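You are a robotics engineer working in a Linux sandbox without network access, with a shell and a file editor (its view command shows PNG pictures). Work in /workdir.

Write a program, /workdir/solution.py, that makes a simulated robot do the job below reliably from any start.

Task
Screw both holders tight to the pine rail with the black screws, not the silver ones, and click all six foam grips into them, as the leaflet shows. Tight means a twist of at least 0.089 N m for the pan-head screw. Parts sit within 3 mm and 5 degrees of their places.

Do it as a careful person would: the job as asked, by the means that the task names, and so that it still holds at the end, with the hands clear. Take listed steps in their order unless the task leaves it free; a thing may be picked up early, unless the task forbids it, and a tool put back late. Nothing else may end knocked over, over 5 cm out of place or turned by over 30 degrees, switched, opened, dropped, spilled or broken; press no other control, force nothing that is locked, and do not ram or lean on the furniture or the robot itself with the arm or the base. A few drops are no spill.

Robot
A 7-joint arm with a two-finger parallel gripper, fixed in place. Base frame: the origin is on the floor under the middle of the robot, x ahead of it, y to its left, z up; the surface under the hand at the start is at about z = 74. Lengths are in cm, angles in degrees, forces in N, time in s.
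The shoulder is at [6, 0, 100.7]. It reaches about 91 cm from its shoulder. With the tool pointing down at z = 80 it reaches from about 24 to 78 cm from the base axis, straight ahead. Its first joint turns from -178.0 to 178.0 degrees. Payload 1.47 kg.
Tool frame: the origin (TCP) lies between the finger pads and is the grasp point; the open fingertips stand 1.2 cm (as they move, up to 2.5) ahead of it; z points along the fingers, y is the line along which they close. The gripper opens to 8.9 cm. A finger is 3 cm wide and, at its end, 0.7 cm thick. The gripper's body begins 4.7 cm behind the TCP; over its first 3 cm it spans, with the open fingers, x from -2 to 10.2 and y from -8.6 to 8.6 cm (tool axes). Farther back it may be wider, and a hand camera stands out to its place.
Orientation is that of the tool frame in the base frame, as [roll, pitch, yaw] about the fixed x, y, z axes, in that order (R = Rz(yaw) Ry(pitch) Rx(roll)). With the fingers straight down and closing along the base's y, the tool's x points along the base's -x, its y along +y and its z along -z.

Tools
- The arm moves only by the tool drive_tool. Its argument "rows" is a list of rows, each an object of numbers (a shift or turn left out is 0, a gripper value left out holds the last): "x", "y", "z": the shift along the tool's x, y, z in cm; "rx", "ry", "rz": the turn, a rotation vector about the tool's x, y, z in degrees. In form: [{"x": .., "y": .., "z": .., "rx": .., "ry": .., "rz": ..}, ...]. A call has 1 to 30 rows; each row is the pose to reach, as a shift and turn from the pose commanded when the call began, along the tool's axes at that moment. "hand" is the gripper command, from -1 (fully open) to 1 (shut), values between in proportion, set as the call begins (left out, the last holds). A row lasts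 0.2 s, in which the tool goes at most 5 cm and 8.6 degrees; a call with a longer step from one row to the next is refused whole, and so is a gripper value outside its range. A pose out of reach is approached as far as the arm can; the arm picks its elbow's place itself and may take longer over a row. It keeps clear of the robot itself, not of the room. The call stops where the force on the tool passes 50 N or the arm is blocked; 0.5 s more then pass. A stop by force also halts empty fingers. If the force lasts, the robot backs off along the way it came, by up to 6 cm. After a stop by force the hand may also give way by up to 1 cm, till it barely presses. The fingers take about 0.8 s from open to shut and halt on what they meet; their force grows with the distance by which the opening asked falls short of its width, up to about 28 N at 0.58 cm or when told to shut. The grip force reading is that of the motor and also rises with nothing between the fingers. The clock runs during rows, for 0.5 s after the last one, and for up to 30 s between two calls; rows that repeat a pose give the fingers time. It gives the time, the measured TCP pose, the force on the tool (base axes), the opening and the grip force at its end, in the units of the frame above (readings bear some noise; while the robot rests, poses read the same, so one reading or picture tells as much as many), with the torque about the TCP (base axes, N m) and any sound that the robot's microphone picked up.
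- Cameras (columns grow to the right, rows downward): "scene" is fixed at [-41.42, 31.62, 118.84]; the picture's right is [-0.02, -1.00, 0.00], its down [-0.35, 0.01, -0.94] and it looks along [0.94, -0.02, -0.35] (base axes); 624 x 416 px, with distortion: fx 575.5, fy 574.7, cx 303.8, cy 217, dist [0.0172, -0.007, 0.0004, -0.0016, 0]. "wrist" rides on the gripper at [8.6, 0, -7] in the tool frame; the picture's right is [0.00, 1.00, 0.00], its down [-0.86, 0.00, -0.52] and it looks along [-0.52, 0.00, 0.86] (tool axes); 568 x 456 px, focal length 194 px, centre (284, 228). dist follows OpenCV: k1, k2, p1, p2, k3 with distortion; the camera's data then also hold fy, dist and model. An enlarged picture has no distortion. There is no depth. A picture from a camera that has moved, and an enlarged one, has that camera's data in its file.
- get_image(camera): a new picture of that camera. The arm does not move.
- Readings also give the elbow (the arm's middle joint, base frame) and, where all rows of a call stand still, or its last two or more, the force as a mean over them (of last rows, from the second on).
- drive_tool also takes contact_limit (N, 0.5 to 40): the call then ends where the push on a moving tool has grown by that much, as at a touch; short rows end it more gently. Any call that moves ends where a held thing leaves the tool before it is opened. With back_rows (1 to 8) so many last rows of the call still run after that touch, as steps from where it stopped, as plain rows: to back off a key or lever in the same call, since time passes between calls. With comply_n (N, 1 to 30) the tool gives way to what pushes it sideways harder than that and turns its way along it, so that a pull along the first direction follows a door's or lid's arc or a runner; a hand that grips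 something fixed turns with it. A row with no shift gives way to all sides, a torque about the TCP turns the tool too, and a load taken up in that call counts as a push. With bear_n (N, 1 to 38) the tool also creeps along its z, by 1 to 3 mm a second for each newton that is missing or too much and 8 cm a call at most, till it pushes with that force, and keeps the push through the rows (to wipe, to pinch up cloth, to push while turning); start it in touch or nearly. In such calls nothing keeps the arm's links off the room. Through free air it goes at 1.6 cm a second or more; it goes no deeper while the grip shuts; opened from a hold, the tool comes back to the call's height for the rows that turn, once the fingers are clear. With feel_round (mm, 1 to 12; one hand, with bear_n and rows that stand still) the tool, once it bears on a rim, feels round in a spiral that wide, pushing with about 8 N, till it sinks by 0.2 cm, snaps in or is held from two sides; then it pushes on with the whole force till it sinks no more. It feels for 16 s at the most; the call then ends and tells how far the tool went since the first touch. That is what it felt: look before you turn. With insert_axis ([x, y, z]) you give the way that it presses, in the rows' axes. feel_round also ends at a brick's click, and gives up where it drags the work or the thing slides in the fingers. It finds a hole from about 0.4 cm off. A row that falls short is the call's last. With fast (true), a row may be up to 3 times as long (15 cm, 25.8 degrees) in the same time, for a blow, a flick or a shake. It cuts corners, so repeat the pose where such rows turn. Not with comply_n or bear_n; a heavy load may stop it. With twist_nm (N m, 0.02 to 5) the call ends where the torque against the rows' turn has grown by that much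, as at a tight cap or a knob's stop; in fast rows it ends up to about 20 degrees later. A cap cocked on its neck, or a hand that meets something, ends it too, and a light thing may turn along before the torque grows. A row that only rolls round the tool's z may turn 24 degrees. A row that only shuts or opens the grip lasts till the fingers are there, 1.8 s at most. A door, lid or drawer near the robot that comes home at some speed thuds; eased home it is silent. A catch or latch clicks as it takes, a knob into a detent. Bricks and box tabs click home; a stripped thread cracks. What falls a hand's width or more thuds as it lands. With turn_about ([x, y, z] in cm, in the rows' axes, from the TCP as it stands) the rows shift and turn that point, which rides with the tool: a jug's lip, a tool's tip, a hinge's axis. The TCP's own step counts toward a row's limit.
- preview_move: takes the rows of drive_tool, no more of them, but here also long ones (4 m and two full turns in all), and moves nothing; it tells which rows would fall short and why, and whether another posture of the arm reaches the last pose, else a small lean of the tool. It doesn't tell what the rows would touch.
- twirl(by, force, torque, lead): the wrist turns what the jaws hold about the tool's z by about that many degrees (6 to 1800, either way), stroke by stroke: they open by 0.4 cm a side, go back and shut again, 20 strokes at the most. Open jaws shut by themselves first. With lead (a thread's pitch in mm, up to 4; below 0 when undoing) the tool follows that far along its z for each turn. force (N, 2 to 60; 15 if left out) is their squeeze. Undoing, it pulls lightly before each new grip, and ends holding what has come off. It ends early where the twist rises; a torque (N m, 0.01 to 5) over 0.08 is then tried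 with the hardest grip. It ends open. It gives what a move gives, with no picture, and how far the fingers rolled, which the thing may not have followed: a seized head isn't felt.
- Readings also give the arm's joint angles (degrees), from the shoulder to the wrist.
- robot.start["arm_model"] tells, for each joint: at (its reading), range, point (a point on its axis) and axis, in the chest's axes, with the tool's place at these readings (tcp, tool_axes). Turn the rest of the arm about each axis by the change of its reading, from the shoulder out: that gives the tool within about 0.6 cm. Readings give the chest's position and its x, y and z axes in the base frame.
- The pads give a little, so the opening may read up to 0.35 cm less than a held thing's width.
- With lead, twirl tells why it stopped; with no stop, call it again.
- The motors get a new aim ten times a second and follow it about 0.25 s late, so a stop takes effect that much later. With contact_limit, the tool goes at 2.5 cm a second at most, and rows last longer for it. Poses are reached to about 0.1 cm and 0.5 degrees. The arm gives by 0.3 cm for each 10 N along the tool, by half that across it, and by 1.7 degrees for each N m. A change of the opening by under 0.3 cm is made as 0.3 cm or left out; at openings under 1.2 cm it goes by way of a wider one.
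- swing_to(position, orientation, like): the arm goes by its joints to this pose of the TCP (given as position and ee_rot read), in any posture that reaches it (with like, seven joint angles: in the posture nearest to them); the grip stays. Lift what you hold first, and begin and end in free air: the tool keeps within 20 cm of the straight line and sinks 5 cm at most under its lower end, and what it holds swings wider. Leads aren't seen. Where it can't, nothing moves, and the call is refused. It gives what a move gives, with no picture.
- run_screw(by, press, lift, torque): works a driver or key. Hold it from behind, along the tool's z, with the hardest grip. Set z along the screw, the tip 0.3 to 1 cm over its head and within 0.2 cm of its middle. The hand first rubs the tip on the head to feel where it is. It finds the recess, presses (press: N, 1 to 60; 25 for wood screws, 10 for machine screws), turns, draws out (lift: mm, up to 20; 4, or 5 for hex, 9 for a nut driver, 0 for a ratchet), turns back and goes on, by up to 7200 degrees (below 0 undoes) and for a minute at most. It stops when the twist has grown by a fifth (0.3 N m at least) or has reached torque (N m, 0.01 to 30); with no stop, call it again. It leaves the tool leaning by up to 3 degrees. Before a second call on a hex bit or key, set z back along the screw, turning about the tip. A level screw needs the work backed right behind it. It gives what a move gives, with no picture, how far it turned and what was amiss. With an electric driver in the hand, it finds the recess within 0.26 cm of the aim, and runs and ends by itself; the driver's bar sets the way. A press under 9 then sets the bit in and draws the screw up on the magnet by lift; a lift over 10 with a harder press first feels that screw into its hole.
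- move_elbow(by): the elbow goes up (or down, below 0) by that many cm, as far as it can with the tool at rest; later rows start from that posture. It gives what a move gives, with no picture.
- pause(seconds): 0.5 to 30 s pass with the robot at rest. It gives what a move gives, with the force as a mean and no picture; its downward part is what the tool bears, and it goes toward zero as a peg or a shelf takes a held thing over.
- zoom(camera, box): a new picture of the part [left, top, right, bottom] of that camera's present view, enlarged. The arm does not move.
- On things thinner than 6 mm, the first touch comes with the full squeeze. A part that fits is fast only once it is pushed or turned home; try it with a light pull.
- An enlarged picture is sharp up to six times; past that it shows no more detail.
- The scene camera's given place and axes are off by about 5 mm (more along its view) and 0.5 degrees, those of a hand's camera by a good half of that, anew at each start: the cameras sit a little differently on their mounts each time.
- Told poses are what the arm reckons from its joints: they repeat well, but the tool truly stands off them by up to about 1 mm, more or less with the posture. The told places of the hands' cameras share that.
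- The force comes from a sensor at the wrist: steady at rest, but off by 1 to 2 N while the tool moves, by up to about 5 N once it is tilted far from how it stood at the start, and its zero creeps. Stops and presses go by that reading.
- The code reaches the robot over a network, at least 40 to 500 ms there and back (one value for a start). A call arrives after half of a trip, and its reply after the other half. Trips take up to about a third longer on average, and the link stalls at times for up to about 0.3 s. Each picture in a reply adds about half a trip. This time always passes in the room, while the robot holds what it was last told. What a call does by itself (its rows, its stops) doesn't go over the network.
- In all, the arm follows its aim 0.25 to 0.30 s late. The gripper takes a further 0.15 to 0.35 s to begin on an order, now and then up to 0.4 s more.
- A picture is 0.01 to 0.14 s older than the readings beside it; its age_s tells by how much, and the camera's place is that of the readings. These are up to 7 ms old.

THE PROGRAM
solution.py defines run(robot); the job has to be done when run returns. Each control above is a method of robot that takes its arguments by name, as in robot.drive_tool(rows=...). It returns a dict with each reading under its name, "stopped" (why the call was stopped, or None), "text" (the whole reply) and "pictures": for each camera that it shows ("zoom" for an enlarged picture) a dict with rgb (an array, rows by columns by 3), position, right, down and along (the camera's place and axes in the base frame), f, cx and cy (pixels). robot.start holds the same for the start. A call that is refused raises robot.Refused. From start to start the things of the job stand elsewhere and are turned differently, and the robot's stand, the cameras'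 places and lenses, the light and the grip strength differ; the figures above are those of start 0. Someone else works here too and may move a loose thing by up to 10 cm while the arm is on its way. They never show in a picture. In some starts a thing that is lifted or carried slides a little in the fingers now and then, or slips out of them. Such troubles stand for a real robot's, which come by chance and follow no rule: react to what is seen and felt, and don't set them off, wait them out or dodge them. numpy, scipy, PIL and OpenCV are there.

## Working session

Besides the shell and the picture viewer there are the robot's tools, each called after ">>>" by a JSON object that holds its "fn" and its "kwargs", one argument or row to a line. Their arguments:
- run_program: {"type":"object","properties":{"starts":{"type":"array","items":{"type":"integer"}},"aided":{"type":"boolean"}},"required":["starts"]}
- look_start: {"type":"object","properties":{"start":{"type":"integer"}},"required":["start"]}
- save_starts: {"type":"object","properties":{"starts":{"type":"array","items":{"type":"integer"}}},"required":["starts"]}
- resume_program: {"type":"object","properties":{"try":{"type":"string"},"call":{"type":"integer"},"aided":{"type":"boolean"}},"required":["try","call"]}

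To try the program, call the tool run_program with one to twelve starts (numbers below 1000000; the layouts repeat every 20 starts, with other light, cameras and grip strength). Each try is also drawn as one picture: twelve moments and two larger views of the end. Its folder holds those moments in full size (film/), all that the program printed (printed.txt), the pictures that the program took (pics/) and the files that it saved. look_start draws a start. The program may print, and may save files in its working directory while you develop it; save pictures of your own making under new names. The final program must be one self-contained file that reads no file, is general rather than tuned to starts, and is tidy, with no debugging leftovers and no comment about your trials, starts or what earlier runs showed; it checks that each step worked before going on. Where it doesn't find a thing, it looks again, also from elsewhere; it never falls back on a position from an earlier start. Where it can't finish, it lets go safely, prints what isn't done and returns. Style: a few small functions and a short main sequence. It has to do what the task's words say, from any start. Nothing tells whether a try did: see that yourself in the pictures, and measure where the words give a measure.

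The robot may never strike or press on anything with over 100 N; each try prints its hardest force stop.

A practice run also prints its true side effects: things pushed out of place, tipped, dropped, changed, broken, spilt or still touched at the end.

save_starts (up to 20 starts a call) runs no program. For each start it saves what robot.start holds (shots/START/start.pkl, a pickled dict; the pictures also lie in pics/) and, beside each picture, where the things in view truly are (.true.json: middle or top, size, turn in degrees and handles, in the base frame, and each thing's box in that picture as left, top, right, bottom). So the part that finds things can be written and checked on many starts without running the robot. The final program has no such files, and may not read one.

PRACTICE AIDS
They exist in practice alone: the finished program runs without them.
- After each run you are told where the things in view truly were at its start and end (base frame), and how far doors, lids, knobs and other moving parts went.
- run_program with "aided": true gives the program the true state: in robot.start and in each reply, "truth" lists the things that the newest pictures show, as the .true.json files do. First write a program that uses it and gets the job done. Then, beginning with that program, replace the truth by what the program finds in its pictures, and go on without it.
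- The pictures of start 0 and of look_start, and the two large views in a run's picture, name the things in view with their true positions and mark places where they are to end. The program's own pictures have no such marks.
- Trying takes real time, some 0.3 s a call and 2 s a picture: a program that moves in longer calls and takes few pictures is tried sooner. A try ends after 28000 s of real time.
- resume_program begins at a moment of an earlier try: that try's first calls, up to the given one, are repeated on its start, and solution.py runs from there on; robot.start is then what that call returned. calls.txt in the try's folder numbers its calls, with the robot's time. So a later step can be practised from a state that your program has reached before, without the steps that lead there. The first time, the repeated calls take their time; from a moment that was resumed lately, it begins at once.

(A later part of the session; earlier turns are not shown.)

```bash
cd /workdir && cat dev/mo.py dev/rs.py; cat dev/dbg.py | head -120
```

```text
import sys,cv2,glob,numpy as np,os
# mo.py cols scale glob...
if os.path.exists('/workdir/tmp/a.png'): os.remove('/workdir/tmp/a.png')
c,s=int(sys.argv[1]),float(sys.argv[2]); fs=[f for g in sys.argv[3:] for f in sorted(glob.glob('/workdir/runs/'+g+'*')) if f[-3:] in ('jpg','png')]
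ims=[cv2.putText(cv2.resize(cv2.imread(f),(568,456)),f.split('start')[-1][:-4],(3,28),0,1,(255,255,0),2) for f in fs]
ims+=[0*ims[0]]*(-len(ims)%c)
cv2.imwrite('/workdir/tmp/a.png',cv2.resize(np.vstack([np.hstack(ims[k:k+c]) for k in range(0,len(ims),c)]),None,fx=s,fy=s,interpolation=cv2.INTER_AREA)); print(len(fs))
# rs.py RUN/pkl 'code' [RUN/pkl 'code' ...] builds a resume program
import sys, re
out = "QUIET = ['hole', 'scores', 'notch', 'lowered', 'ease', 'pressing', 'slide', 'fit', 'inhand', 'entry', 'touch', 'top', 'socket']\nCASES = []\n"
for f, code in zip(sys.argv[1::2], sys.argv[2::2]):
    run, name = f.split('/'); n = int(re.sub(r'\D', '', name))
    t = [float(l.split()[2]) for l in open(f'/workdir/runs/{run}/trace.txt') if int(l.split()[0]) <= n][-1]
    out += f"CASES.append(({t}, '/workdir/runs/{f}.pkl', {code!r}))\n"; print(run, n, t)
out += """def run(robot):
    _, f, code = min(CASES, key=lambda c: abs(c[0] - robot.start['time_s']))
    b = restore(robot, f); a = b.arm
    exec(code, dict(globals(), b=b, a=a))
"""
import glob
open('/workdir/solution.py', 'w').write(''.join(open(f).read() for f in sorted(glob.glob('/workdir/src/*.py')) + ['/workdir/dev/dbg.py']) + out)


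import pickle, time, os
np.set_printoptions(precision=2, suppress=True, linewidth=170)
TRACE = open('trace.txt', 'w', buffering=1)
class Spy:
    seen = {}
    def __init__(s, robot): s.r, s.start, s.Refused, s.calls, s.truth, s.t = robot, robot.start, robot.Refused, 0, robot.start.get('truth', []), 0
    def __getattr__(s, name):
        def call(**k):
            s.calls += 1
            rep = getattr(s.r, name)(**k)
            if rep.get('pictures'): s.truth = rep.get('truth', []); s.seen = dict(s.seen); s.seen[s.calls] = s.truth; s.seen = {k: v for k, v in s.seen.items() if k > s.calls - 45}
            s.t = rep.get('time_s', s.t)
            if 'position' in rep: TRACE.write(f"{s.calls} {name[:5]} {s.t} n{len(k.get('rows', []))} h{k.get('hand', '')!s:.5} c{k.get('contact_limit', '')} p{rep['position']} F{rep['force']} w{rep['gripper_width']} f{rep['finger_force']} {(rep.get('stopped') or '')[:50]}\n")
            for l in rep.get('text', '').split('\n'):
                if l.startswith('heard') and 'heard' not in QUIET: print('   ', s.calls, l)
            if rep.get('stopped') and not (k.get('contact_limit') and 'push' in rep['stopped'] + 'push' and 'left' not in rep['stopped']): print('   ', s.calls, 'STOPPED', rep['stopped'][:150])
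            return rep
        return call
_init, _note = Arm.__init__, Arm.note
def _i(s, robot): _init(s, robot if isinstance(robot, Spy) else Spy(robot))
def _n(s, reply):
    s.rep = reply
    return _note(s, reply)
Arm.__init__, Arm.note = _i, _n
_look = Arm.look
def _l(s, *a):
    s.last = _look(s, *a)
    return s.last
Arm.look = _l
def brief(s, tag=''):
    r = s.rep
    print(tag, r['time_s'], origin(s.pose), 'F', s.force, 'T', r['wrist_torque'], 'w', r['gripper_width'], r['finger_force'], 'q', np.round(r['joint angles']).astype(int))
Arm.brief = brief
def keep(name, view):
    pickle.dump(dict(picture=view.picture, tool=view.tool, width=view.width, eye=view.eye, axes=view.axes), open(name + '.pkl', 'wb'))
    return view
def truth(a, name=None):
    t = a.robot.get_image(camera='wrist').get('truth', [])
    return [x for x in t if name is None or name in x['name']]
def scene_zoom(a, point, k=6):
    v = View(a.robot.get_image(camera='scene')['pictures']['scene'], np.zeros(6), a.pose, a.width)
    size = np.array([624, 416]); h = size / k / 2
    m = np.clip(v.pixels(np.array(point)), h, size - h)
    a.robot.zoom(camera='scene', box=np.r_[m - h, m + h].round().astype(int).tolist())
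def overlay(name, view, *items):
    im = np.ascontiguousarray((255 * (view.rgb / 255.) ** .6).astype(np.uint8))
    for k, (shape, pose) in enumerate(items):
        for p in np.round(outline(view, shape, pose, np.ones(im.shape[:2], np.uint8))[1]).astype(int):
            cv2.circle(im, tuple(p.tolist()), 1, [(255, 0, 0), (0, 255, 0), (0, 128, 255)][k % 3], -1)
    cv2.imwrite(name + '.jpg', im[..., ::-1])
TRUE = dict(Holder=('three-s', 3), Foam=('foam', 0), Screw=('pan-head', -.79), Driver=('electric cross screwdriver', 15.3), Leaflet=('leaflet', 0))
def true_error(bench, part, pose):
    name, z = TRUE[type(part).__name__]
    c = apply(pose, z * Z)
    ts = [t for t in bench.arm.robot.truth if t['name'].startswith(name) and 'yaw' in t]
    if not ts: return ''
    t = min(ts, key=lambda t: norm(t['centre'] - c))
    return f"err {axis(inverse(bench.rail), c - t['centre'])} tilt {t['tilt']} yaw {wrap(t['yaw'] - yaw_of(axis(bench.rail, X)), 180):.0f}"
def state(bench):
    d = {k: v for k, v in vars(bench).items() if k not in ('arm', 'loose', 'fitted', 'held')}
    st = {k: bench.arm.robot.start[k] for k in ('arm_model', 'chest position')}
    return dict(d=d, st=st, mount=bench.arm.mount, held=bench.loose.index(bench.held) if bench.held in bench.loose else None,
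                **{k: [(type(p).__name__, vars(p)) for p in getattr(bench, k)] for k in ('loose', 'fitted')})
def restore(robot, file):
    s = pickle.load(open(file, 'rb')); s = s[3 if len(s) > 3 else 1] if isinstance(s, tuple) else s
    st = dict(robot.drive_tool(rows=[{}])); st.update(s['st']); st['pictures'] = robot.get_image(camera='wrist')['pictures']
    robot.start = st
    b = Bench(Arm(robot)); b.arm.mount = s['mount']; vars(b).update(s['d'])
    for k in ('loose', 'fitted'):
        for n, v in s[k]:
            p = globals()[n](v['pose']); vars(p).update(v); getattr(b, k).append(p)
    b.held = None if s['held'] is None else b.loose[s['held']]
    return b
def DEBUG(tag, *a):
    if tag == 'travel':
        arm, goal, q = a
        if abs(arm.joints - q).max() > 50 or gap(arm.pose, goal) > .4: print('  travel off', arm.robot.calls, round(gap(arm.pose, goal), 2), arm.joints.round(), q.round())
    elif tag == 'survey':
        b, found, views = a
        if b.stand is not None or 1: pickle.dump(([(v.picture, v.tool, v.width) for v in views], state(b), b.arm.robot.seen), open(f'survey{b.arm.robot.calls:04d}.pkl', 'wb')); b.arm.robot.seen = {}
        print('survey', b.arm.robot.calls, *[k.name[:6] + ' ' + ' '.join('%d,%d' % tuple(origin(inverse(b.rail) @ p.pose)[:2].round()) for p in v) + ';' for k, v in found.items()])
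    elif tag == 'fit':
        b, part, pose, share, views = a
        n = b.arm.robot.calls
        for k, v in enumerate(views):
            overlay(f'fit{n:04d}_{k}', v, (part.shape, part.pose), (part.shape, pose))
            if KEEP: keep(f'fit{n:04d}_{k}', v)
        if KEEP: pickle.dump((type(part).__name__, part.pose, pose, state(b)), open(f'pose{n:04d}.pkl', 'wb'))
        d = inverse(part.pose) @ pose
        if 'fit' not in QUIET or share < .5: print('  fit', n, part.name[:6], len(views) if b.held is not part else 'H', round(share, 2), origin(d), turn_of(d).round(), true_error(b, part, pose))
    elif tag == 'stage':
        b = a[0]
        print('STAGE', *a[1:], 'call', b.arm.robot.calls, 'time', b.arm.robot.t, 'cpu', round(time.process_time()))
        pickle.dump(state(b), open(f'stage{b.arm.robot.calls}.pkl', 'wb'))
    elif tag == 'tip':
        b, place = a
        p = b.arm.pose @ inverse(b.grasp)
        overlay(f'tip{b.arm.robot.calls:04d}', keep(f'tip{b.arm.robot.calls:04d}', b.arm.look(origin(p) + Z, 3)), (BIT, p), (SCREW, place))
    elif tag == 'slide':
        b, shape, pose, off, match = a
        n = b.arm.robot.calls; name = ('tip' if shape is BIT else 'head' if shape is SCREW_HEAD else 'hole') + f'{n:04d}'
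        overlay(name, b.arm.last, (shape, pose), (shape, shift(off) @ pose))
        if KEEP: keep(name, b.arm.last); pickle.dump(pose, open('p' + name + '.pkl', 'wb'))
        if 'slide' not in QUIET or match < .33 or norm(off) > .25: print(' ', name, off[:2], round(match, 2))
    elif tag == 'inhand':
        b, place = a
        print('  inhand', true_error(b, b.held, b.arm.pose @ inverse(b.grasp)), b.span)
    elif tag == 'foam':
        b, place = a
        overlay(f'foam{b.arm.robot.calls:04d}', b.arm.look(origin(place) + 2 * Z, 4), (FOAM, place))
        print('  foam', true_error(b, Foam(place), place))
    elif tag not in QUIET: print(' ', tag, *[np.round(x, 2) if isinstance(x, (float, np.floating)) else x for x in a])
QUIET = ['hole']
KEEP = True
SCORES = []
def tr(b, *names):
    T = truth(b.arm)
    for t in T:
```

```bash
cd /workdir && python dev/mo.py 3 0.8 121_start98/fit0230 121_start98/fit0231 121_start98/head0239 121_start98/head0427 121_start98/head0527 121_start98/head0634; awk '$1>=240 && $1<=265' runs/121_start98/trace.txt | cut -c1-200
```

```text
6
240 drive 361.5 n6 h c p[31.36, 45.69, 84.13] F[-1.0, -0.9, 0.3] w1.44 f0.1 
241 drive 363.9 n5 h-0.19 c p[31.36, 45.67, 84.16] F[-0.6, -0.3, 0.0] w5.25 f0.0 
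242 drive 365.3 n3 h c p[31.37, 45.67, 89.02] F[-0.6, -0.3, 0.1] w5.25 f0.0 
243 drive 372.0 n30 h c p[36.17, 49.12, 88.92] F[-0.5, -0.5, 0.1] w5.25 f0.1 
244 drive 374.6 n9 h c p[37.61, 49.88, 89.06] F[-0.3, -0.9, 0.1] w5.25 f0.0 
245 drive 375.9 n3 h c p[37.45, 50.01, 83.53] F[-0.4, -0.5, 0.1] w5.25 f0.1 
246 drive 378.1 n7 h c3.0 p[37.53, 49.99, 81.09] F[-0.3, -0.6, 0.3] w5.25 f0.1 
247 drive 380.2 n7 h c3.0 p[37.49, 49.93, 80.58] F[-0.5, -0.4, 0.1] w5.25 f0.0 
248 drive 383.0 n5 h1.0 c p[37.51, 49.96, 80.62] F[-0.4, -0.7, 0.0] w0.0 f14.5 
249 drive 384.8 n5 h c p[37.49, 49.99, 85.67] F[-0.1, -0.5, 0.0] w0.0 f14.7 
250 drive 387.1 n5 h-0.19 c p[37.49, 49.98, 85.63] F[-0.4, -0.6, 0.0] w5.25 f0.0 
251 drive 388.3 n2 h c p[37.49, 49.95, 83.63] F[-0.4, -0.5, 0.1] w5.25 f0.1 
252 drive 390.4 n7 h c3.0 p[37.54, 49.99, 80.98] F[-0.7, -0.3, 0.1] w5.25 f0.0 
253 drive 392.6 n7 h c3.0 p[37.53, 50.01, 80.45] F[-0.5, -0.4, 0.4] w5.25 f0.0 
254 drive 395.1 n5 h1.0 c p[37.53, 50.01, 80.46] F[-0.3, -0.6, 0.3] w0.0 f17.0 
255 drive 396.9 n5 h c p[37.49, 49.91, 85.64] F[-0.3, -0.6, 0.0] w0.0 f16.9 
256 drive 399.4 n5 h-0.19 c p[37.49, 49.92, 85.65] F[-0.4, -0.8, 0.3] w5.29 f0.0 
257 drive 400.6 n2 h c p[37.54, 49.98, 83.64] F[-0.4, -0.6, 0.3] w5.29 f0.1 
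258 drive 402.8 n7 h c3.0 p[37.48, 49.98, 80.85] F[-0.4, -0.5, 0.3] w5.29 f0.1 
259 drive 404.8 n6 h c3.0 p[37.47, 49.93, 80.36] F[-0.4, -0.6, 0.1] w5.29 f0.0 
260 drive 407.5 n5 h1.0 c p[37.49, 49.94, 80.43] F[-0.8, -0.7, 1.5] w0.0 f14.5 
261 drive 408.7 n5 h c p[37.48, 49.96, 83.01] F[-0.5, -0.6, 0.3] w0.0 f17.1 stopped in row 3: the held thing left the tool; th
262 drive 410.4 n5 h c p[37.48, 49.96, 83.01] F[-0.3, -0.7, 0.3] w0.0 f17.4 
263 drive 411.8 n3 h c p[37.48, 49.96, 88.99] F[-0.3, -0.8, 0.1] w0.0 f16.8 
264 drive 416.8 n21 h c p[61.61, 0.27, 106.43] F[-0.4, -0.7, 0.1] w0.0 f17.1 
265 drive 417.9 n2 h c p[61.7, 0.41, 106.33] F[-0.2, -1.0, 0.3] w0.0 f17.4 
```

View /workdir/tmp/a.png

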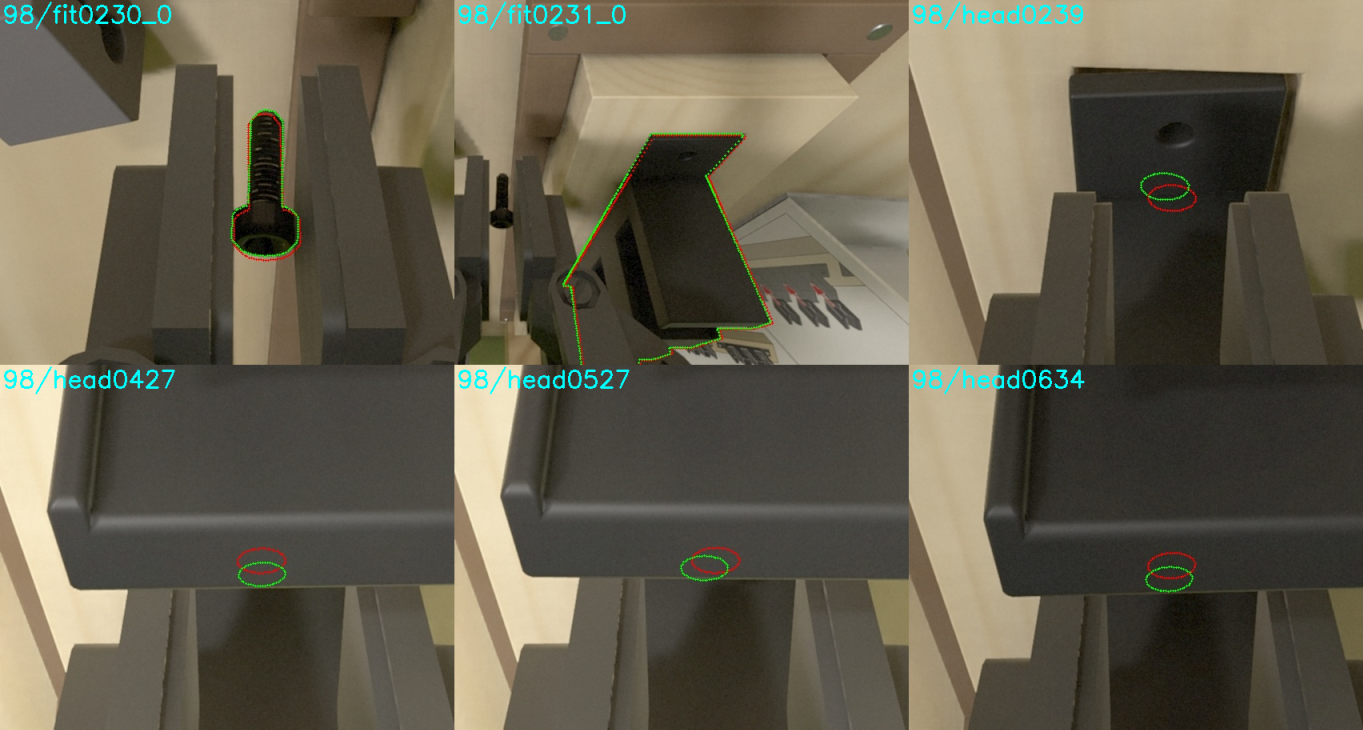

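```bash
cd /workdir && awk '$1>=414 && $1<=445' runs/121_start98/trace.txt | cut -c1-170; echo; awk '$1>=340 && $1<=350' runs/121_start98/trace.txt | cut -c1-170; sed -n '140,400p' runs/121_start98/log.txt | grep -v scores | cut -c1-190 | head -60
```

```text
414 drive 679.0 n5 h1.0 c p[44.15, 23.74, 76.52] F[-1.6, -0.4, 0.2] w0.89 f21.1 
415 drive 680.3 n3 h c p[44.17, 23.73, 78.48] F[-1.5, -0.5, 0.0] w0.89 f20.5 
416 drive 681.7 n3 h c p[44.15, 23.71, 85.06] F[-1.6, -0.5, 0.1] w0.89 f20.8 
417 drive 688.5 n30 h c p[47.49, 29.49, 85.03] F[-0.6, -0.3, 0.1] w0.89 f20.8 
418 drive 690.6 n2 h c6 p[47.42, 29.56, 82.08] F[-0.7, -0.6, 0.8] w0.89 f20.7 
421 drive 693.7 n8 h c p[52.58, 34.77, 82.25] F[-0.9, -0.7, 0.4] w0.89 f20.3 
422 drive 694.9 n2 h c p[52.54, 34.68, 81.84] F[-1.0, -0.7, 0.2] w0.89 f21.0 
423 drive 696.0 n2 h c2.5 p[52.53, 34.72, 81.36] F[-0.8, -0.7, 0.2] w0.89 f21.7 
424 drive 698.6 n9 h c2.5 p[52.65, 34.77, 80.83] F[2.3, 0.3, -1.6] w0.89 f20.8 stopped in row 9: the force on the tool changed by
425 drive 700.8 n5 h0.571 c p[52.53, 34.73, 80.9] F[-0.8, -0.5, 0.3] w1.92 f0.0 
426 drive 702.1 n3 h c p[52.54, 34.73, 83.44] F[-0.9, -0.8, 0.1] w1.92 f0.0 
428 drive 704.4 n6 h c p[47.45, 29.56, 84.16] F[-0.5, -0.9, 0.2] w1.92 f0.1 
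429 drive 706.8 n5 h-0.19 c p[47.47, 29.55, 84.15] F[-0.6, -0.7, 0.5] w5.33 f0.1 
430 drive 708.1 n3 h c p[47.44, 29.6, 89.01] F[-1.0, -0.4, 0.5] w5.33 f0.1 
431 drive 714.9 n30 h c p[52.46, 32.68, 89.04] F[-0.9, -0.8, 0.4] w5.33 f0.0 
432 drive 717.5 n9 h c p[53.65, 33.62, 88.92] F[-0.4, -0.6, 0.3] w5.33 f0.0 
433 drive 718.8 n3 h c p[53.65, 33.61, 83.64] F[-0.7, -0.6, 0.4] w5.33 f0.0 
434 drive 720.9 n7 h c3.0 p[53.68, 33.62, 81.05] F[-0.5, -0.5, 0.3] w5.33 f0.0 
435 drive 722.9 n6 h c3.0 p[53.66, 33.51, 80.62] F[-0.6, -0.9, 0.4] w5.33 f0.1 
436 drive 725.6 n5 h1.0 c p[53.8, 33.66, 80.71] F[2.3, 1.9, 0.6] w0.89 f20.7 
437 drive 728.4 n10 h c5 p[53.68, 33.57, 81.24] F[-0.6, -0.5, 0.2] w0.89 f20.6 
438 drive 730.0 n4 h c p[53.73, 33.52, 85.65] F[-0.9, -0.7, 0.4] w0.89 f21.2 
439 drive 731.7 n5 h c p[53.71, 33.55, 85.65] F[-0.8, -0.7, 0.4] w0.89 f20.9 
440 drive 733.0 n2 h c p[53.64, 33.56, 89.02] F[-0.5, -0.6, 0.4] w0.89 f20.7 
441 drive 734.9 n6 h c p[42.77, 25.26, 88.93] F[-0.5, -0.4, 0.5] w0.89 f20.8 
442 drive 739.5 n4 h c6 p[42.79, 25.25, 79.85] F[-0.6, -0.8, 0.6] w0.89 f20.4 
443 drive 741.7 n7 h c2.0 p[42.81, 25.24, 77.22] F[-0.6, -0.5, 0.3] w0.89 f21.0 
444 drive 743.2 n7 h c2.0 p[42.86, 25.31, 77.18] F[-0.5, -0.3, 0.6] w0.89 f20.5 stopped in row 4: the force on the tool changed by
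445 drive 745.3 n5 h0.573 c p[42.82, 25.21, 77.18] F[-0.5, -0.3, 0.6] w1.89 f0.0 

342 drive 543.0 n8 h c p[36.61, 51.03, 82.23] F[-0.5, 0.0, 0.7] w0.89 f21.0 
343 drive 544.1 n2 h c p[36.6, 50.83, 81.76] F[-0.5, -0.5, 0.4] w0.89 f20.9 
344 drive 545.2 n2 h c2.5 p[36.66, 50.98, 81.41] F[-0.9, -0.8, 0.5] w0.89 f21.5 
345 drive 547.5 n10 h c2.5 p[36.59, 50.93, 80.86] F[-1.0, -1.6, 0.6] w0.89 f21.1 stopped in row 8: the force on the tool changed by
346 drive 549.7 n5 h0.571 c p[36.59, 50.93, 80.86] F[-0.7, -0.7, 0.3] w1.92 f0.0 
347 drive 551.1 n3 h c p[36.61, 50.94, 83.59] F[-0.9, -0.6, 0.1] w1.92 f0.0 
349 drive 552.9 n3 h c p[36.65, 50.97, 88.93] F[-0.9, -0.9, 0.1] w1.92 f0.0 
350 drive 558.7 n25 h c p[49.24, 19.07, 88.94] F[-0.7, -0.3, 0.3] w1.92 f0.1 
survey 684 leafle 11,10; screwd 38,-2; holder ; foam g -37,-6 -18,-12 -37,15 -36,4 -26,-15 -21,21; screw 48,-13 22,2;
  fit 689 screw 2 0.38 [-0.05  0.06 -0.07] [-94.   0.  15.] 
  fit 689 screw 2 0.41 [ 0.1  -0.04 -0.94] [55. 58. 26.] 
Trouble: a screw is not where it was seen.
survey 728 leafle 11,10; screwd 38,-2; holder ; foam g -37,-6 -18,-12 -37,15 -36,4 -26,-15 -21,21; screw 48,-13 -18,5;
  fit 734 screw 2 0.12 [-0.59  0.16  0.1 ] [-62.  -0.  10.] 
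  fit 734 screw 2 0.35 [-2.32 -0.43 -1.23] [-145.   11.   87.] 
Trouble: a screw is not where it was seen.
survey 775 leafle 11,10; screwd 38,-2; holder ; foam g -37,-6 -18,-12 -37,15 -36,4 -26,-15 -21,21; screw 48,-13 20,2;
  fit 779 screw 2 0.28 [-0.06  0.12 -0.55] [-93.  -0.  15.] 
  fit 779 screw 2 0.32 [ 0.1   0.12 -0.17] [-29. 120. -78.] 
Trouble: a screw is not where it was seen.
survey 818 leafle 11,10; screwd 38,-2; holder ; foam g -37,-6 -18,-12 -37,15 -36,4 -26,-15 -21,21; screw 48,-13 30,-12;
  fit 826 screw 2 0.21 [-0.19  0.33 -1.19] [174.   0. -28.] 
  fit 826 screw 2 0.22 [-0.65  0.1  -0.04] [  0. -22.   1.] 
Trouble: a screw is not where it was seen.
survey 866 leafle 11,10; screwd 38,-2; holder ; foam g -37,-6 -18,-12 -37,15 -36,4 -26,-15 -21,21; screw 48,-13 41,3;
  fit 873 screw 2 0.0 [0.   0.   0.01] [ 0.  0. -0.] 
  fit 873 screw 2 0.0 [-0.56  0.   -0.11] [  0. -21.  -0.] 
Trouble: a screw is not where it was seen.
survey 907 leafle 11,10; screwd 38,-2; holder ; foam g -37,-6 -18,-12 -37,15 -36,4 -26,-15 -21,21; screw 48,-13 35,2;
  fit 911 screw 2 0.0 [0.   0.   0.01] [ 0.  0. -0.] 
  fit 911 screw 2 0.0 [-0.56  0.   -0.11] [  0. -21.  -0.] 
Trouble: a screw is not where it was seen.
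survey 953 leafle 11,10; screwd 38,-2; holder ; foam g -37,-6 -18,-12 -37,15 -36,4 -26,-15 -21,21; screw 48,-13 -19,24;
  fit 958 screw 2 0.1 [ 0.   -0.26  0.03] [-3.  0.  1.] 
  fit 958 screw 2 0.13 [-0.56 -0.52 -0.89] [ 55. -24. -23.] 
Trouble: a screw is not where it was seen.
survey 996 leafle 11,10; screwd 38,-2; holder ; foam g -37,-6 -18,-12 -37,15 -36,4 -26,-15 -21,21; screw 48,-13 22,2;
  fit 1001 screw 2 0.29 [-0.    0.06 -0.08] [-86.  -0.  14.] 
  fit 1001 screw 2 0.38 [-0.66  0.13 -1.34] [-167.    5.   43.] 
Trouble: a screw is not where it was seen.
survey 1040 leafle 11,10; screwd 38,-2; holder ; foam g -37,-6 -18,-12 -37,15 -36,4 -26,-15 -21,21; screw 48,-13 -17,5;
  fit 1047 screw 2 0.15 [-0.68  1.09 -0.47] [-67.   0.  11.] 
  fit 1047 screw 2 0.27 [-1.95  0.33 -1.31] [-106.  -30.   63.] 
Trouble: a screw is not where it was seen.
Not done: start screw 1 -9.3
Not done: start screw 1 9.3
Not done: drive screw 0 -9.3
Not done: drive screw 0 9.3
Not done: drive screw 1 -9.3
Not done: drive screw 1 9.3
Not done: put driver back
Not done: fit foam 0 -5.2
Not done: fit foam 0 0.0
Not done: fit foam 0 5.2
Not done: fit foam 1 -5.2
Not done: fit foam 1 0.0
Not done: fit foam 1 5.2
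Not done: secure foams
```

```bash
cd /workdir && cat src/f_kinds.py src/g_bench.py
```

```text
# ---------------------------------------------------------------- the things of the job

# How a thing shows from above: low in `tone` by `contrast` at all `heights`, within a stencil of `frames` at one of the `yaws`.
Looks = namedtuple('Looks', 'tone contrast heights step frames yaws match')
# Where the fingers may close on a thing, along which axis, how wide it is there, and how awkward that is.
Hold = namedtuple('Hold', 'point across width cost')
SQUARE = [turn(angle * Z) for angle in (0, 180, 90, 270)]


class Thing:
    """A thing, where it was last seen.

    `rests` are its poses on a level surface, in a frame under its middle, the usual one first; `spins` leave it the same.
    `loose`, `lying` and `gripped` tell how far its pose may be off (see fit_outline) when it is seen from afar, from
    close by and in the fingers.
    """
    rests, spins, middle, tone = [np.eye(4)], SQUARE[:2], np.zeros(3), staticmethod(View.woodiness)
    depth, hover, squash = 1.5, 3.5, 0.0
    leans, twists, slides = (0, 15, -15, 30, -30, 42, -38, 52, 60), (0, -15, 15, -30, 30, -42, 42), (0, -1.1, 1.1)
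    yaws, asides, tilts = (0, 180), (0,), (25 * X, -25 * X, 25 * Y, -25 * Y)

    def __init__(self, pose):
        self.pose, self.driven = pose, False

    def yaw(self):
        return yaw_of(axis(self.pose @ inverse(self.rests[0]), X))

    def guesses(self, floor, tilts=(0 * X,)):
        """How it may lie on a surface at this height; with `tilts`, propped up on an edge."""
        point = [*apply(self.pose, self.middle)[:2], floor]
        return [level(point, self.yaw() + yaw) @ shift((0, aside, norm(tilt) / 60)) @ turn(tilt) @ rest
                for yaw, aside, tilt, rest in itertools.product(self.yaws, self.asides, tilts, self.rests)]

    def has_its_colour(self, views):
        return True

    def orient(self, views):
        """Settle what the outline leaves open; False if the views do not tell."""
        return True

    def fit(self, views, guess, slack, reach, others):
        return fit_outline(views, self.shape, guess, np.array(slack), reach, self.tone, others)

    def grasps(self, floor):
        """Ways to take it where it lies: their cost, the tool's pose, the width and the opening."""
        for hold, side in itertools.product(self.holds, (-90, 90)):
            point, across = apply(self.pose, hold.point), axis(self.pose, hold.across)
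            for lean, twist, slide in itertools.product(self.leans, self.twists, self.slides):
                pose = hand_at(point, yaw_of(across) + side + twist, lean, (slide, 0, self.depth))
                lift = max(floor + 0.4 - apply(pose, [(-1.2, 0, 2.2), (1.2, 0, 2.2)])[:, 2].min(), 0)
                cost = hold.cost + abs(lean) / 20 + abs(twist) / 8 + abs(slide) / 2 + lift
                if abs(across[2]) < 0.7 and lift < 2.3 - self.depth:
                    for play in (1.6, 0.7):
                        yield cost - play, raised(pose, lift), hold.width, hold.width + play + abs(twist) / 20


class Leaflet(Thing):
    name, count, shape, rests = 'leaflet', 1, SHEET, [SHEET_LEAN]
    looks = Looks(View.paper_edges, 0.25, (0,), 0.4, ((21, 0.5, 1), (22, 0.6, 0)), range(-90, 90), 0.5)


class Driver(Thing):
    name, count, shape, rests = 'screwdriver', 1, DRIVER, [shift(DRIVER_REST * Z)]
    looks = Looks(View.dullness, 0.4, (12.6, 22.4), 0.25, ((2.2, 2.2, 1), (3, 3, -0.5)), range(-42, 43, 6), 0.25)
    middle, radius, hover, tone = 16 * Z, 9, 7, staticmethod(View.dullness)
    loose, lying, gripped = (1, 1, .01, .3, .3, 8), (.03, .1, .1, 0, 0, 0), (.5, .02, .5, .3, 3, 0)
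    spins, on_its_side = SQUARE, shift((-13, 0, 2.6)) @ turn(90 * Y)

    def guesses(self, floor, tilts=()):
        return [self.pose]

    def fit(self, views, guess, slack, reach, others):
        about = shift(self.middle)
        pose, share = fit_outline(views, [HANDLE[0] - self.middle], guess @ about, np.array(slack), reach, self.tone)
        return pose @ inverse(about), share

    def grasps(self, floor):
        for spin, lean in itertools.product(self.spins, (-46, -52)):
            pose = self.pose @ spin @ hand_at(17.5 * Z, 0, lean, (0, 0, 0.7))
            yield abs(wrap(yaw_of(axis(pose, Z)) - yaw_of(origin(pose)))) / 10 - lean / 10, pose, 4.1, 6.2


class Socket(Thing):
    looks = Looks(View.specks, 0.35, (0,), 0.1, ((0.4, 0.4, 1), (0.7, 0.7, 0), (2, 2, -1)), (0,), 0.1)


class Holder(Thing):
    name, count, shape, middle, radius = 'holder', 2, HOLDER, 1.5 * Z, 12
    rests, tilts = [np.eye(4), shift((0, 1.5, 1.7)) @ turn(90 * X)], (20 * X, -20 * X, 12 * Y, -12 * Y)
    looks = Looks(View.woodiness, 0.6, (0.2,), 0.3, ((10.3, 1.6, 1), (10.6, 1.9, 0), (11.6, 2.9, -0.6)), range(0, 180, 2), 0.4)
    loose, lying, gripped = (1, 1, .01, .1, .1, 4), (.5, .5, 0, 0, 0, 2), (.5, .01, .02, .1, .3, .3)
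    set_down, seated = (.3, .3, .3, 2, 2, 1), (.15, .15, 0, 0, 0, .1)
    holds = [Hold((x, 0, 4.6), *way) for way in ((Y, 3.4, 0), (X, 2.9, 5)) for x in (-2.6, 2.6)]
    twists, slides = (0,), (0,)


class Foam(Thing):
    name, count, shape, radius = 'foam grip', 6, FOAM, 3.6
    rests = [shift(1.3 * Z) @ turn(90 * Y), shift(1.4 * Z) @ turn(90 * Y) @ turn(90 * Z), shift(2.1 * Z)]
    yaws = (0, 45, 90, 135, 180)
    looks = Looks(View.woodiness, 0.45, (0.3, 2.4), 0.2, ((2, 1.3, 1), (2.3, 1.6, 0), (3, 2.3, -0.7)), range(0, 180, 6), 0.35)
    loose, lying, gripped = (1, 1, .05, .5, .5, 15), (.5, .5, .02, 0, 0, 8), (.15, .05, .3, .5, 3, .5)
    holds, squash = [Hold((0, 0, 0), *way) for way in ((Y, 2.8, 0), (X, 2.6, 0), (Z, 4.2, 1.5))], 0.8
    # The grasp from behind that leaves its foot free, with the opening for it.
    fitting = inverse(rests[0]) @ hand_at((0.9, 0, 0.1), 180, 62, (-1.5, 0, 2.5)), 4.2

    def orient(self, views):
        poses = [self.pose @ quarter @ turn(half * X) for quarter in SQUARE[::2] for half in (0, 180)]
        DEBUG('notch', np.array([notch_match(views, pose) for pose in poses]))
        best = max(poses, key=lambda pose: notch_match(views, pose))
        if notch_match(views, best) > 0.25:
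            self.pose = best
        return self.pose is best


class Screw(Thing):
    name, count, shape, radius = 'screw', 4, SCREW, 2.2
    rests = [shift((0.6, 0, 0.47)) @ turn(81 * Y), shift(0.2 * Z) @ turn(180 * Y), shift(SCREW_TIP * Z)]
    looks = Looks(View.specks, 0.35, (0.35,), 0.125, ((0.9, 0.25, 1), (1.3, 0.6, 0), (1.8, 0.9, -1)), range(0, 180, 15), 0.25)
    yaws, asides, tilts = range(0, 360, 60), (0, -0.45, 0.45), (-21 * Y, 31 * Y)
    spins, middle, depth, hover = SQUARE, -0.6 * Z, 2.13, 1.6
    loose, lying, gripped = (.5, .5, .05, .5, .5, 20), (.5, .5, .01, 0, 0, 15), (.02, .03, .25, 3, 1.5, 0)
    holds = [Hold(0 * Z, Y, 0.9, 0), Hold(-1.1 * Z, Y, 0.6, 4), Hold(-1.1 * Z, X, 0.6, 4), Hold(-0.8 * Z, Z, 2, 3)]
    fitting = inverse(rests[0]) @ hand_at(origin(rests[0]), 180, 62, (-1.13, 0, 2.13)), 2.4

    def has_its_colour(self, views):
        """Whether its shank is black, and not silver."""
        shank = apply(self.pose, [np.linspace(0 * Z, -1.5 * Z)])
        return any(np.median(sample(view.grey(), view.pixels(shank))) < 0.4 * np.percentile(view.grey(), 90) for view in views)

    def orient(self, views):
        shank = axis(self.pose, Z)
        self.pose = level(origin(self.pose), yaw_of(shank)) @ turn(np.degrees(np.arccos(np.clip(shank[2], -1, 1))) * Y)
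        return True


def search(views, area, kind, known):
    """What the views seem to show of this kind on an area (its pose and half sizes), with how well it matches."""
    looks = kind.looks
    points = np.float32(grid(*area, looks.step))
    total = count = np.zeros(points.shape[:2])
    for view in views:
        shown, tone = view.clear(known), looks.tone(view)
        layers = [view.pixels(points + height * Z) for height in looks.heights]
        seen = np.min([sample(shown, pixels) for pixels in layers], 0)
        tones = np.max([sample(tone, pixels) for pixels in layers], 0)
        if seen.any():
            total = total + seen * np.clip((np.percentile(tones[seen > 0], 65) - tones) / looks.contrast, 0, 1)
            count = count + seen
    plan = np.float32(total / np.maximum(count, 1))
    scores = np.array([cv2.filter2D(plan, -1, stencil(yaw, looks.step, looks.frames), borderType=cv2.BORDER_CONSTANT)
                       for yaw in looks.yaws])
    best, found = scores.max(0), []
    while best.max() > looks.match:
        row, column = np.unravel_index(best.argmax(), best.shape)
        spot = level(points[row, column], yaw_of(axis(area[0], X)) + looks.yaws[scores[:, row, column].argmax()])
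        found.append((kind(spot @ kind.rests[0]), best.max()))
        length, width, _ = looks.frames[0]
        best[(abs(apply(inverse(spot), points)[..., :2]) < (length + width + .6, 1.5 * width + .6)).all(2)] = 0
    return found


# ---------------------------------------------------------------- the bench

ASKEW = (1, 1, 0.5, 15, 15, 15)


class Bench:
    """What is known of the workplace, and how the arm gets round it and looks at it."""

    def __init__(self, arm):
        self.arm, self.rail = arm, None
        self.leaflet = self.stand = self.arrival = None
        self.held = self.grasp = self.span = None
        self.loose, self.fitted, self.mistakes = [], [], []
        self.snaps, self.efforts = {}, {}  # for each pocket: the snaps heard before it was filled, and the force it took

    def things(self, without=None):
        things = [(RAIL + STATION, self.rail), (SHEET, self.rail @ NEXT_LEAFLET @ SHEET_LEAN)]
        things += [(UNSEEN, self.rail)] if self.stand is None else [(SHEET, self.leaflet), (TOOL_BLOCK, self.stand)]
        return things + [(part.shape, part.pose) for part in self.loose + self.fitted if part not in (self.held, without)]

    def space(self, width=None, without=None, load=True):
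        things = self.things(without) + [(JIG + [BENCH_TOP], self.rail)]
        points = apply(inverse(self.grasp), cloud(self.held.shape)) if self.held and load else np.zeros((0, 3))
        return Space(self.arm.chain, things, width or self.arm.width, points)

    def plan(self, space, goals):
        """The first of the goals that can be reached, its posture, and the routes there: direct, or else by way of HOME."""
        arm, home = self.arm, self.rail @ HOME
        for stops, first, goal in itertools.product(([], [home]), (arm.joints, arm.chain.posture(arm.pose)), goals):
            poses = [arm.pose, *stops, goal]
            postures = [first] + [space.posture(pose) for pose in poses[1:]]
            if all(joints is not None for joints in postures):
                routes = [space.route(*leg) for leg in zip(poses, postures, poses[1:], postures[1:])]
                if all(routes):
                    return goal, postures[-1], routes
        return None

    def travel(self, *goals):
        """Go round all things to the first of the goals that is free, and return it."""
        arm, space = self.arm, self.space()
        arm.bend_elbow()
        plan = self.plan(space, goals)
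        if not plan:
            raise Trouble('the hand finds no free way')
        goal, joints, routes = plan
        self.arrival, wary = None, {'contact_limit': 6} if self.held else {}
        for route in routes:
            for leg, options in ((route[:1], {}), (route[1:-1], {}), (route[-1:], wary)):
                stopped = (len(leg) > 1 or norm(leg[0] - arm.pose) > 0.1) and arm.move(*leg, step=3.5, rest=1, **options)
                if stopped:
                    raise Trouble(stopped)
        if not self.held and abs(arm.joints - joints).max() > 12 and space.room(goal) > 2.5:
            arm.swing(goal, joints)
        DEBUG('travel', arm, goal, joints)
        self.arrival = goal
        return goal

    def back_out(self):
        """Leave a tight place: go up, and over to where the last journey ended; each time a little higher."""
        arm = self.arm
        arrival = arm.pose if self.arrival is None else self.arrival
        self.arrival = raised(arrival, max(2, arm.pose[2, 3] - arrival[2, 3]))
        arm.move(raised(arm.pose, self.arrival[2, 3] - arm.pose[2, 3]), self.arrival, step=1.5)

    def find_rail(self):
        arm = self.arm
        shoulder, height = arm.chain.points[0] * (1, 1, 0), BENCH_HEIGHT + 38
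        arm.move(raised(arm.pose, max(height - arm.pose[2, 3], 0)))
        for yaw in yaw_of(origin(arm.pose) - shoulder) + np.array([-10, -45, 25, -80, 60, -25]):
            pose = hand_at(shoulder + 45 * heading(yaw) + height * Z, yaw, 15)
            arm.swing(pose, arm.chain.posture(pose))
            rail, match = find_jig(arm.look())
            if match > 0.45:
                arm.move(rail @ hand_at((0, -8, 35), 90, 15), rest=1)
                self.rail, match = find_jig(arm.look())
                if match > 0.45 and self.calibrate():
                    return
        raise Trouble('the rail is not in sight')

    def calibrate(self):
        """Find the camera's true mount and the rail's exact place, from its holes seen from several sides."""
        sights, space = [], self.space()
        for point, yaw, lean, numbers in SIGHTINGS:
            pose = self.rail @ hand_at(point, yaw, lean)
            if space.allows(pose):
                self.travel(pose)
                for hole in (HOLES[number] for number in numbers):
                    view = self.arm.look(apply(self.rail, hole), 2.5)
                    off, match = slide_outline(view, PILOT_HOLE, self.rail @ shift(hole), 1.6, 1)
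                    sights += [(hole, view, view.pixels(apply(self.rail, hole) + off))] * int(match > 0.6)
                if len(sights) < 3:
                    return False

        def misses(values):
            rail = self.rail @ level(values[6:9], values[9])
            return np.concatenate([values[:6] * 0.02, values[8:9] * 0.5] + [
                (View(view.picture, values[:6], view.tool, view.width).pixels(apply(rail, hole)) - pixel)
                * norm(apply(rail, hole) - view.eye) / view.f for hole, view, pixel in sights])

        best = least_squares(misses, np.zeros(10), loss='soft_l1', f_scale=0.02)
        DEBUG('calibrated', len(sights), best.x, abs(best.fun).max())
        if len(sights) < 9 or np.median(abs(best.fun)) > 0.04:
            return False
        self.arm.mount, self.rail = best.x[:6], self.rail @ level(best.x[6:9], best.x[9])
        return True

    def viewpoints(self, point, distance, yaws=()):
        """Tool poses that show a point well clear of the fingers, from as nearly above as may be."""
        bearing = yaw_of(point - self.arm.chain.points[0])
        return [hand_at(point, yaw, lean, (8.6 - 0.19 * far, 0, 0.98 * far - 7))
                for lean in (11, 22, 33, 44, 55) for far in (distance, distance + 6, distance + 14)
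                for yaw in (*yaws, bearing, bearing - 35, bearing + 35)]

    def find(self, kind, views, known):
        """The likeliest things of a kind that are still to be fitted: on the bench or, if dropped, on the rail."""
        fixed = [(RAIL + STATION[:2] + JIG[kind is Screw:], self.rail), (SHEET, self.rail @ NEXT_LEAFLET @ SHEET_LEAN)]
        seen = search(views, (self.rail @ shift((-3.5, 5.5, 0)), 54.5, 32.2), kind, known + fixed)
        if self.stand is not None:
            holes = [(SCREW_HEAD, self.rail @ shift(hole)) for hole in HOLES]
            seen += search(views, (raised(self.rail, RAIL_TOP), 24, 4.45), kind, known + holes)
        seen.sort(key=lambda found: 0.25 * sum(gap(found[0].pose, pose) < 1.5 for pose in self.mistakes) - found[1])
        DEBUG('scores', kind.name, np.array([score for _, score in seen[:kind.count + 2]]))
        return [part for part, _ in seen[:kind.count - sum(type(part) is kind for part in self.fitted)]]

    def survey(self, aside=0):
        """Look over the whole bench and list the loose things on it."""
        views, wide = [], []
        for x, y in [(x, -13) for x in (36, 17, -2, -22, -43)] + [(x, 12) for x in (-43, -22, -2, 17, 36)]:
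            point = apply(self.rail, (x + aside, y + aside, 0))
            self.travel(*self.viewpoints(point, 41))
            views.append(self.arm.look(point, 21))
            wide += [self.arm.look(point, 60)] if x > 0 else []
        known, found = [(part.shape, part.pose) for part in self.fitted], {}
        for kind in (Leaflet, Driver, Holder, Foam, Screw):
            found[kind] = self.find(kind, views + wide * (kind is Driver), known)
            known += [(kind.shape + TOOL_BLOCK * (kind is Driver), part.pose) for part in found[kind]]
        DEBUG('survey', self, found, views + wide)
        if self.stand is None:
            if not (found[Leaflet] and found[Driver]):
                raise Trouble('the leaflet or the screwdriver is not in sight')
            self.leaflet, self.stand = found[Leaflet][0].pose, found[Driver][0].pose
        self.loose = found[Driver] + found[Holder] + found[Foam] + found[Screw]

    def fit(self, part, views, guesses, slack, reach, least=0.4):
        """Bring a part's pose up to date from the views. Returns the share of its outline seen, or 0 if under `least`."""
        others = self.things(part)[2:] + [(RAIL, self.rail)] * int(part.pose[2, 3] < BENCH_HEIGHT + 3)
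        if self.held not in (None, part):
            others.append((self.held.shape, self.arm.pose @ inverse(self.grasp)))
        pose, share = max((part.fit(views, guess, slack, reach, others) for guess in guesses), key=lambda fit: fit[1])
        DEBUG('fit', self, part, pose, share, views)
        if share < least:
            return 0
        part.pose = pose
        return share

    def two_views(self, part):
        """Close views of a part from its two sides."""
        point, space, views, yaw = apply(part.pose, part.middle), self.space(), [], facing(self.arm.pose)
        yaw += wrap(part.yaw() - yaw, 180)
        poses = self.viewpoints(point, 17 + part.radius, (yaw, yaw + 180))
        pairs = ([pose @ shift(side * Y) for side in (-base, base)] for base in (10, 4) for pose in poses)
        for pose in next((pair for pair in pairs if all(space.allows(pose, 1, 2) for pose in pair)), []):
            self.travel(pose)
            views.append(self.arm.look(point, part.radius + 0.5))
        if not views:
            raise Trouble(f'there is no room to look at a {part.name}')
        return views

    def floor(self, part):
        """The height of the bench, the jig or the rail under a part."""
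        point = apply(inverse(self.rail) @ part.pose, part.middle)
        tops = [piece[-1, 2] for piece in JIG + RAIL if (abs(point - piece.mean(0)) < np.ptp(piece, axis=0) / 2)[:2].all()]
        return self.rail[2, 3] + max(tops, default=0)

    @contextlib.contextmanager
    def trusting(self, part):
        """After trouble with a part, what is seen at its place counts for less."""
        self.mistakes.append(part.pose)
        yield
        self.mistakes.pop()

    def inspect(self, part):
        """Look closely at a loose part. Returns whether it is seen to lie flat in the usual way, and which way round."""
        with self.trusting(part):
            views, floor, reach = self.two_views(part), self.floor(part), min(0.2 * part.radius, 1.5)
            flat = self.fit(part, views, part.guesses(floor), part.loose, reach, 0.2)
            askew = flat < 0.7 and self.fit(part, views, part.guesses(floor, part.tilts), ASKEW, reach, 1.25 * flat)
            if max(flat, askew) < 0.4 or not part.has_its_colour(views):
                raise Trouble(f'a {part.name} is not where it was seen')
        return part.orient(views) and not askew and abs(part.pose[2, 2] - part.rests[0][2, 2]) < 0.1
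```

```bash
cd /workdir && awk '$1>=628 && $1<=660' runs/121_start98/trace.txt | cut -c1-170; for s in 89 90 91 92 93 94 95 96 97 99 83; do echo -n "$s: "; grep -B1 "STAGE start_screw" runs/121_start$s/log.txt | grep head | tr -s ' ' | tr '\n' ' '; echo; done
```

```text
628 drive 1070.6 n8 h c p[52.52, 34.81, 82.21] F[-0.5, -0.7, 0.5] w0.89 f21.7 
629 drive 1071.8 n2 h c p[52.51, 34.78, 81.78] F[-0.7, -0.9, 0.1] w0.89 f21.0 
630 drive 1072.9 n2 h c2.5 p[52.52, 34.8, 81.38] F[-0.6, -1.0, 0.1] w0.89 f21.3 
631 drive 1075.0 n9 h c2.5 p[52.54, 34.81, 81.0] F[-0.5, -0.9, 0.3] w0.89 f21.0 stopped in row 7: the force on the tool changed by
632 drive 1077.2 n5 h0.571 c p[52.49, 34.72, 81.02] F[-0.6, -0.7, 0.1] w1.92 f0.1 
633 drive 1078.5 n3 h c p[52.53, 34.73, 83.66] F[-0.6, -1.0, 0.1] w1.92 f0.1 
635 drive 1080.8 n6 h c p[47.11, 29.49, 84.2] F[-0.6, -0.6, 0.5] w1.92 f0.1 
636 drive 1083.2 n5 h-0.19 c p[47.11, 29.48, 84.18] F[-0.6, -0.6, 0.5] w5.33 f0.1 
637 drive 1084.6 n3 h c p[47.14, 29.47, 89.0] F[-0.7, -0.6, 0.2] w5.33 f0.1 
638 drive 1091.3 n30 h c p[52.28, 32.81, 88.97] F[-0.4, -0.6, 0.2] w5.33 f0.1 
639 drive 1093.9 n9 h c p[53.68, 33.66, 88.99] F[-0.2, -0.8, 0.2] w5.33 f0.1 
640 drive 1095.2 n3 h c p[53.51, 33.64, 83.62] F[-0.1, -0.6, 0.4] w5.33 f0.1 
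641 drive 1097.4 n7 h c3.0 p[53.63, 33.64, 81.06] F[-0.1, -0.7, 0.3] w5.33 f0.1 
642 drive 1099.5 n7 h c3.0 p[53.65, 33.67, 80.62] F[-0.3, -0.6, 0.3] w5.33 f0.1 
643 drive 1101.9 n5 h1.0 c p[53.76, 33.75, 80.7] F[2.0, 0.9, 1.4] w0.89 f20.9 
644 drive 1103.8 n10 h c5 p[53.76, 33.76, 80.7] F[0.4, 0.1, 0.5] w0.89 f20.6 stopped in row 6: the force on the tool changed by
645 drive 1106.1 n5 h-0.19 c p[53.64, 33.72, 80.75] F[-0.3, -0.7, 0.2] w5.29 f0.0 
646 drive 1107.9 n5 h c p[53.62, 33.67, 85.64] F[-0.3, -0.6, 0.2] w5.29 f0.0 
647 drive 1109.6 n5 h c p[53.63, 33.67, 85.62] F[-0.5, -0.7, 0.1] w5.29 f0.0 
648 drive 1113.4 n15 h c p[61.79, 0.23, 106.2] F[-0.4, -0.7, 0.2] w5.29 f0.1 
649 drive 1114.5 n2 h c p[61.62, 0.31, 106.41] F[-0.5, -0.6, 0.3] w5.29 f0.0 
652 drive 1117.4 n7 h c p[48.49, 12.01, 106.29] F[-0.2, -0.8, 0.4] w5.29 f0.0 
653 drive 1118.7 n2 h c p[48.56, 11.88, 106.3] F[-0.2, -0.5, 0.2] w5.29 f0.1 
656 drive 1121.6 n7 h c p[36.27, 23.0, 106.36] F[-0.4, -0.6, 0.4] w5.29 f0.0 
657 swing 1122.9 n0 h c p[36.35, 22.99, 106.32] F[-0.2, -0.4, 0.2] w5.29 f0.1 
658 pause 1124.1 n0 h c p[36.34, 23.0, 106.33] F[-0.2, -0.5, 0.3] w5.29 f0.1 
660 drive 1126.6 n7 h c p[24.5, 35.23, 106.35] F[-0.3, -0.7, 0.4] w5.29 f0.1 
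89:  head0387 [-0.04 -0.04] 0.46  head0494 [-0.04 0.06] 0.29  head0525 [ 0.04 -0.06] 0.41  head0580 [-0.04 0.12] 0.22 
90:  head0189 [ 0.06 -0.06] 0.42  head0219 [0. 0.08] 0.34  head0266 [0.12 0.04] 0.45  head0375 [0. 0.06] 0.24 
91:  head0245 [ 0.24 -0.06] 0.38  head0270 [-0.14 0.14] 0.29  head0320 [0.14 0.08] 0.39  head0416 [0.02 0.16] 0.51 
92:  head0186 [ 0.06 -0.14] 0.4  head0242 [0.02 0.1 ] 0.33  head0296 [ 0.16 -0.06] 0.36  head0347 [0.06 0.08] 0.45 
93:  head0227 [ 0.06 -0.08] 0.39  head0308 [-0.06 0.04] 0.3  head0361 [ 0.14 -0.08] 0.37  head0414 [-0.06 0.22] 0.25 
94:  head0255 [ 0.1 -0.16] 0.37  head0286 [-0.06 0.1 ] 0.28  head0342 [0.1 0.02] 0.39  head0395 [-0.06 0.18] 0.24 
95:  head0243 [ 0.04 -0.08] 0.39  head0270 [-0.06 0.14] 0.29  head0345 [0.14 0.04] 0.44  head0430 [0.02 0.16] 0.49 
96:  head0189 [ 0.04 -0.08] 0.47  head0221 [-0.14 0.12] 0.28  head0274 [ 0.12 -0.06] 0.45  head0321 [-0.04 0.12] 0.45 
97:  head0189 [-0.08 -0.08] 0.39  head0242 [0.12 0.06] 0.34  head0295 [-0.04 -0.18] 0.51  head0352 [0.12 0.02] 0.25 
99:  head0193 [ 0.02 -0.06] 0.48  head0248 [-0.04 0.14] 0.31  head0300 [ 0.14 -0.02] 0.55  head0354 [-0.06 0.24] 0.4 
83:  head0231 [ 0.14 -0.08] 0.52  head0286 [-0.04 0.12] 0.36  head0389 [ 0.1 -0.06] 0.54  head0446 [-0.04 0.18] 0.36 
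```

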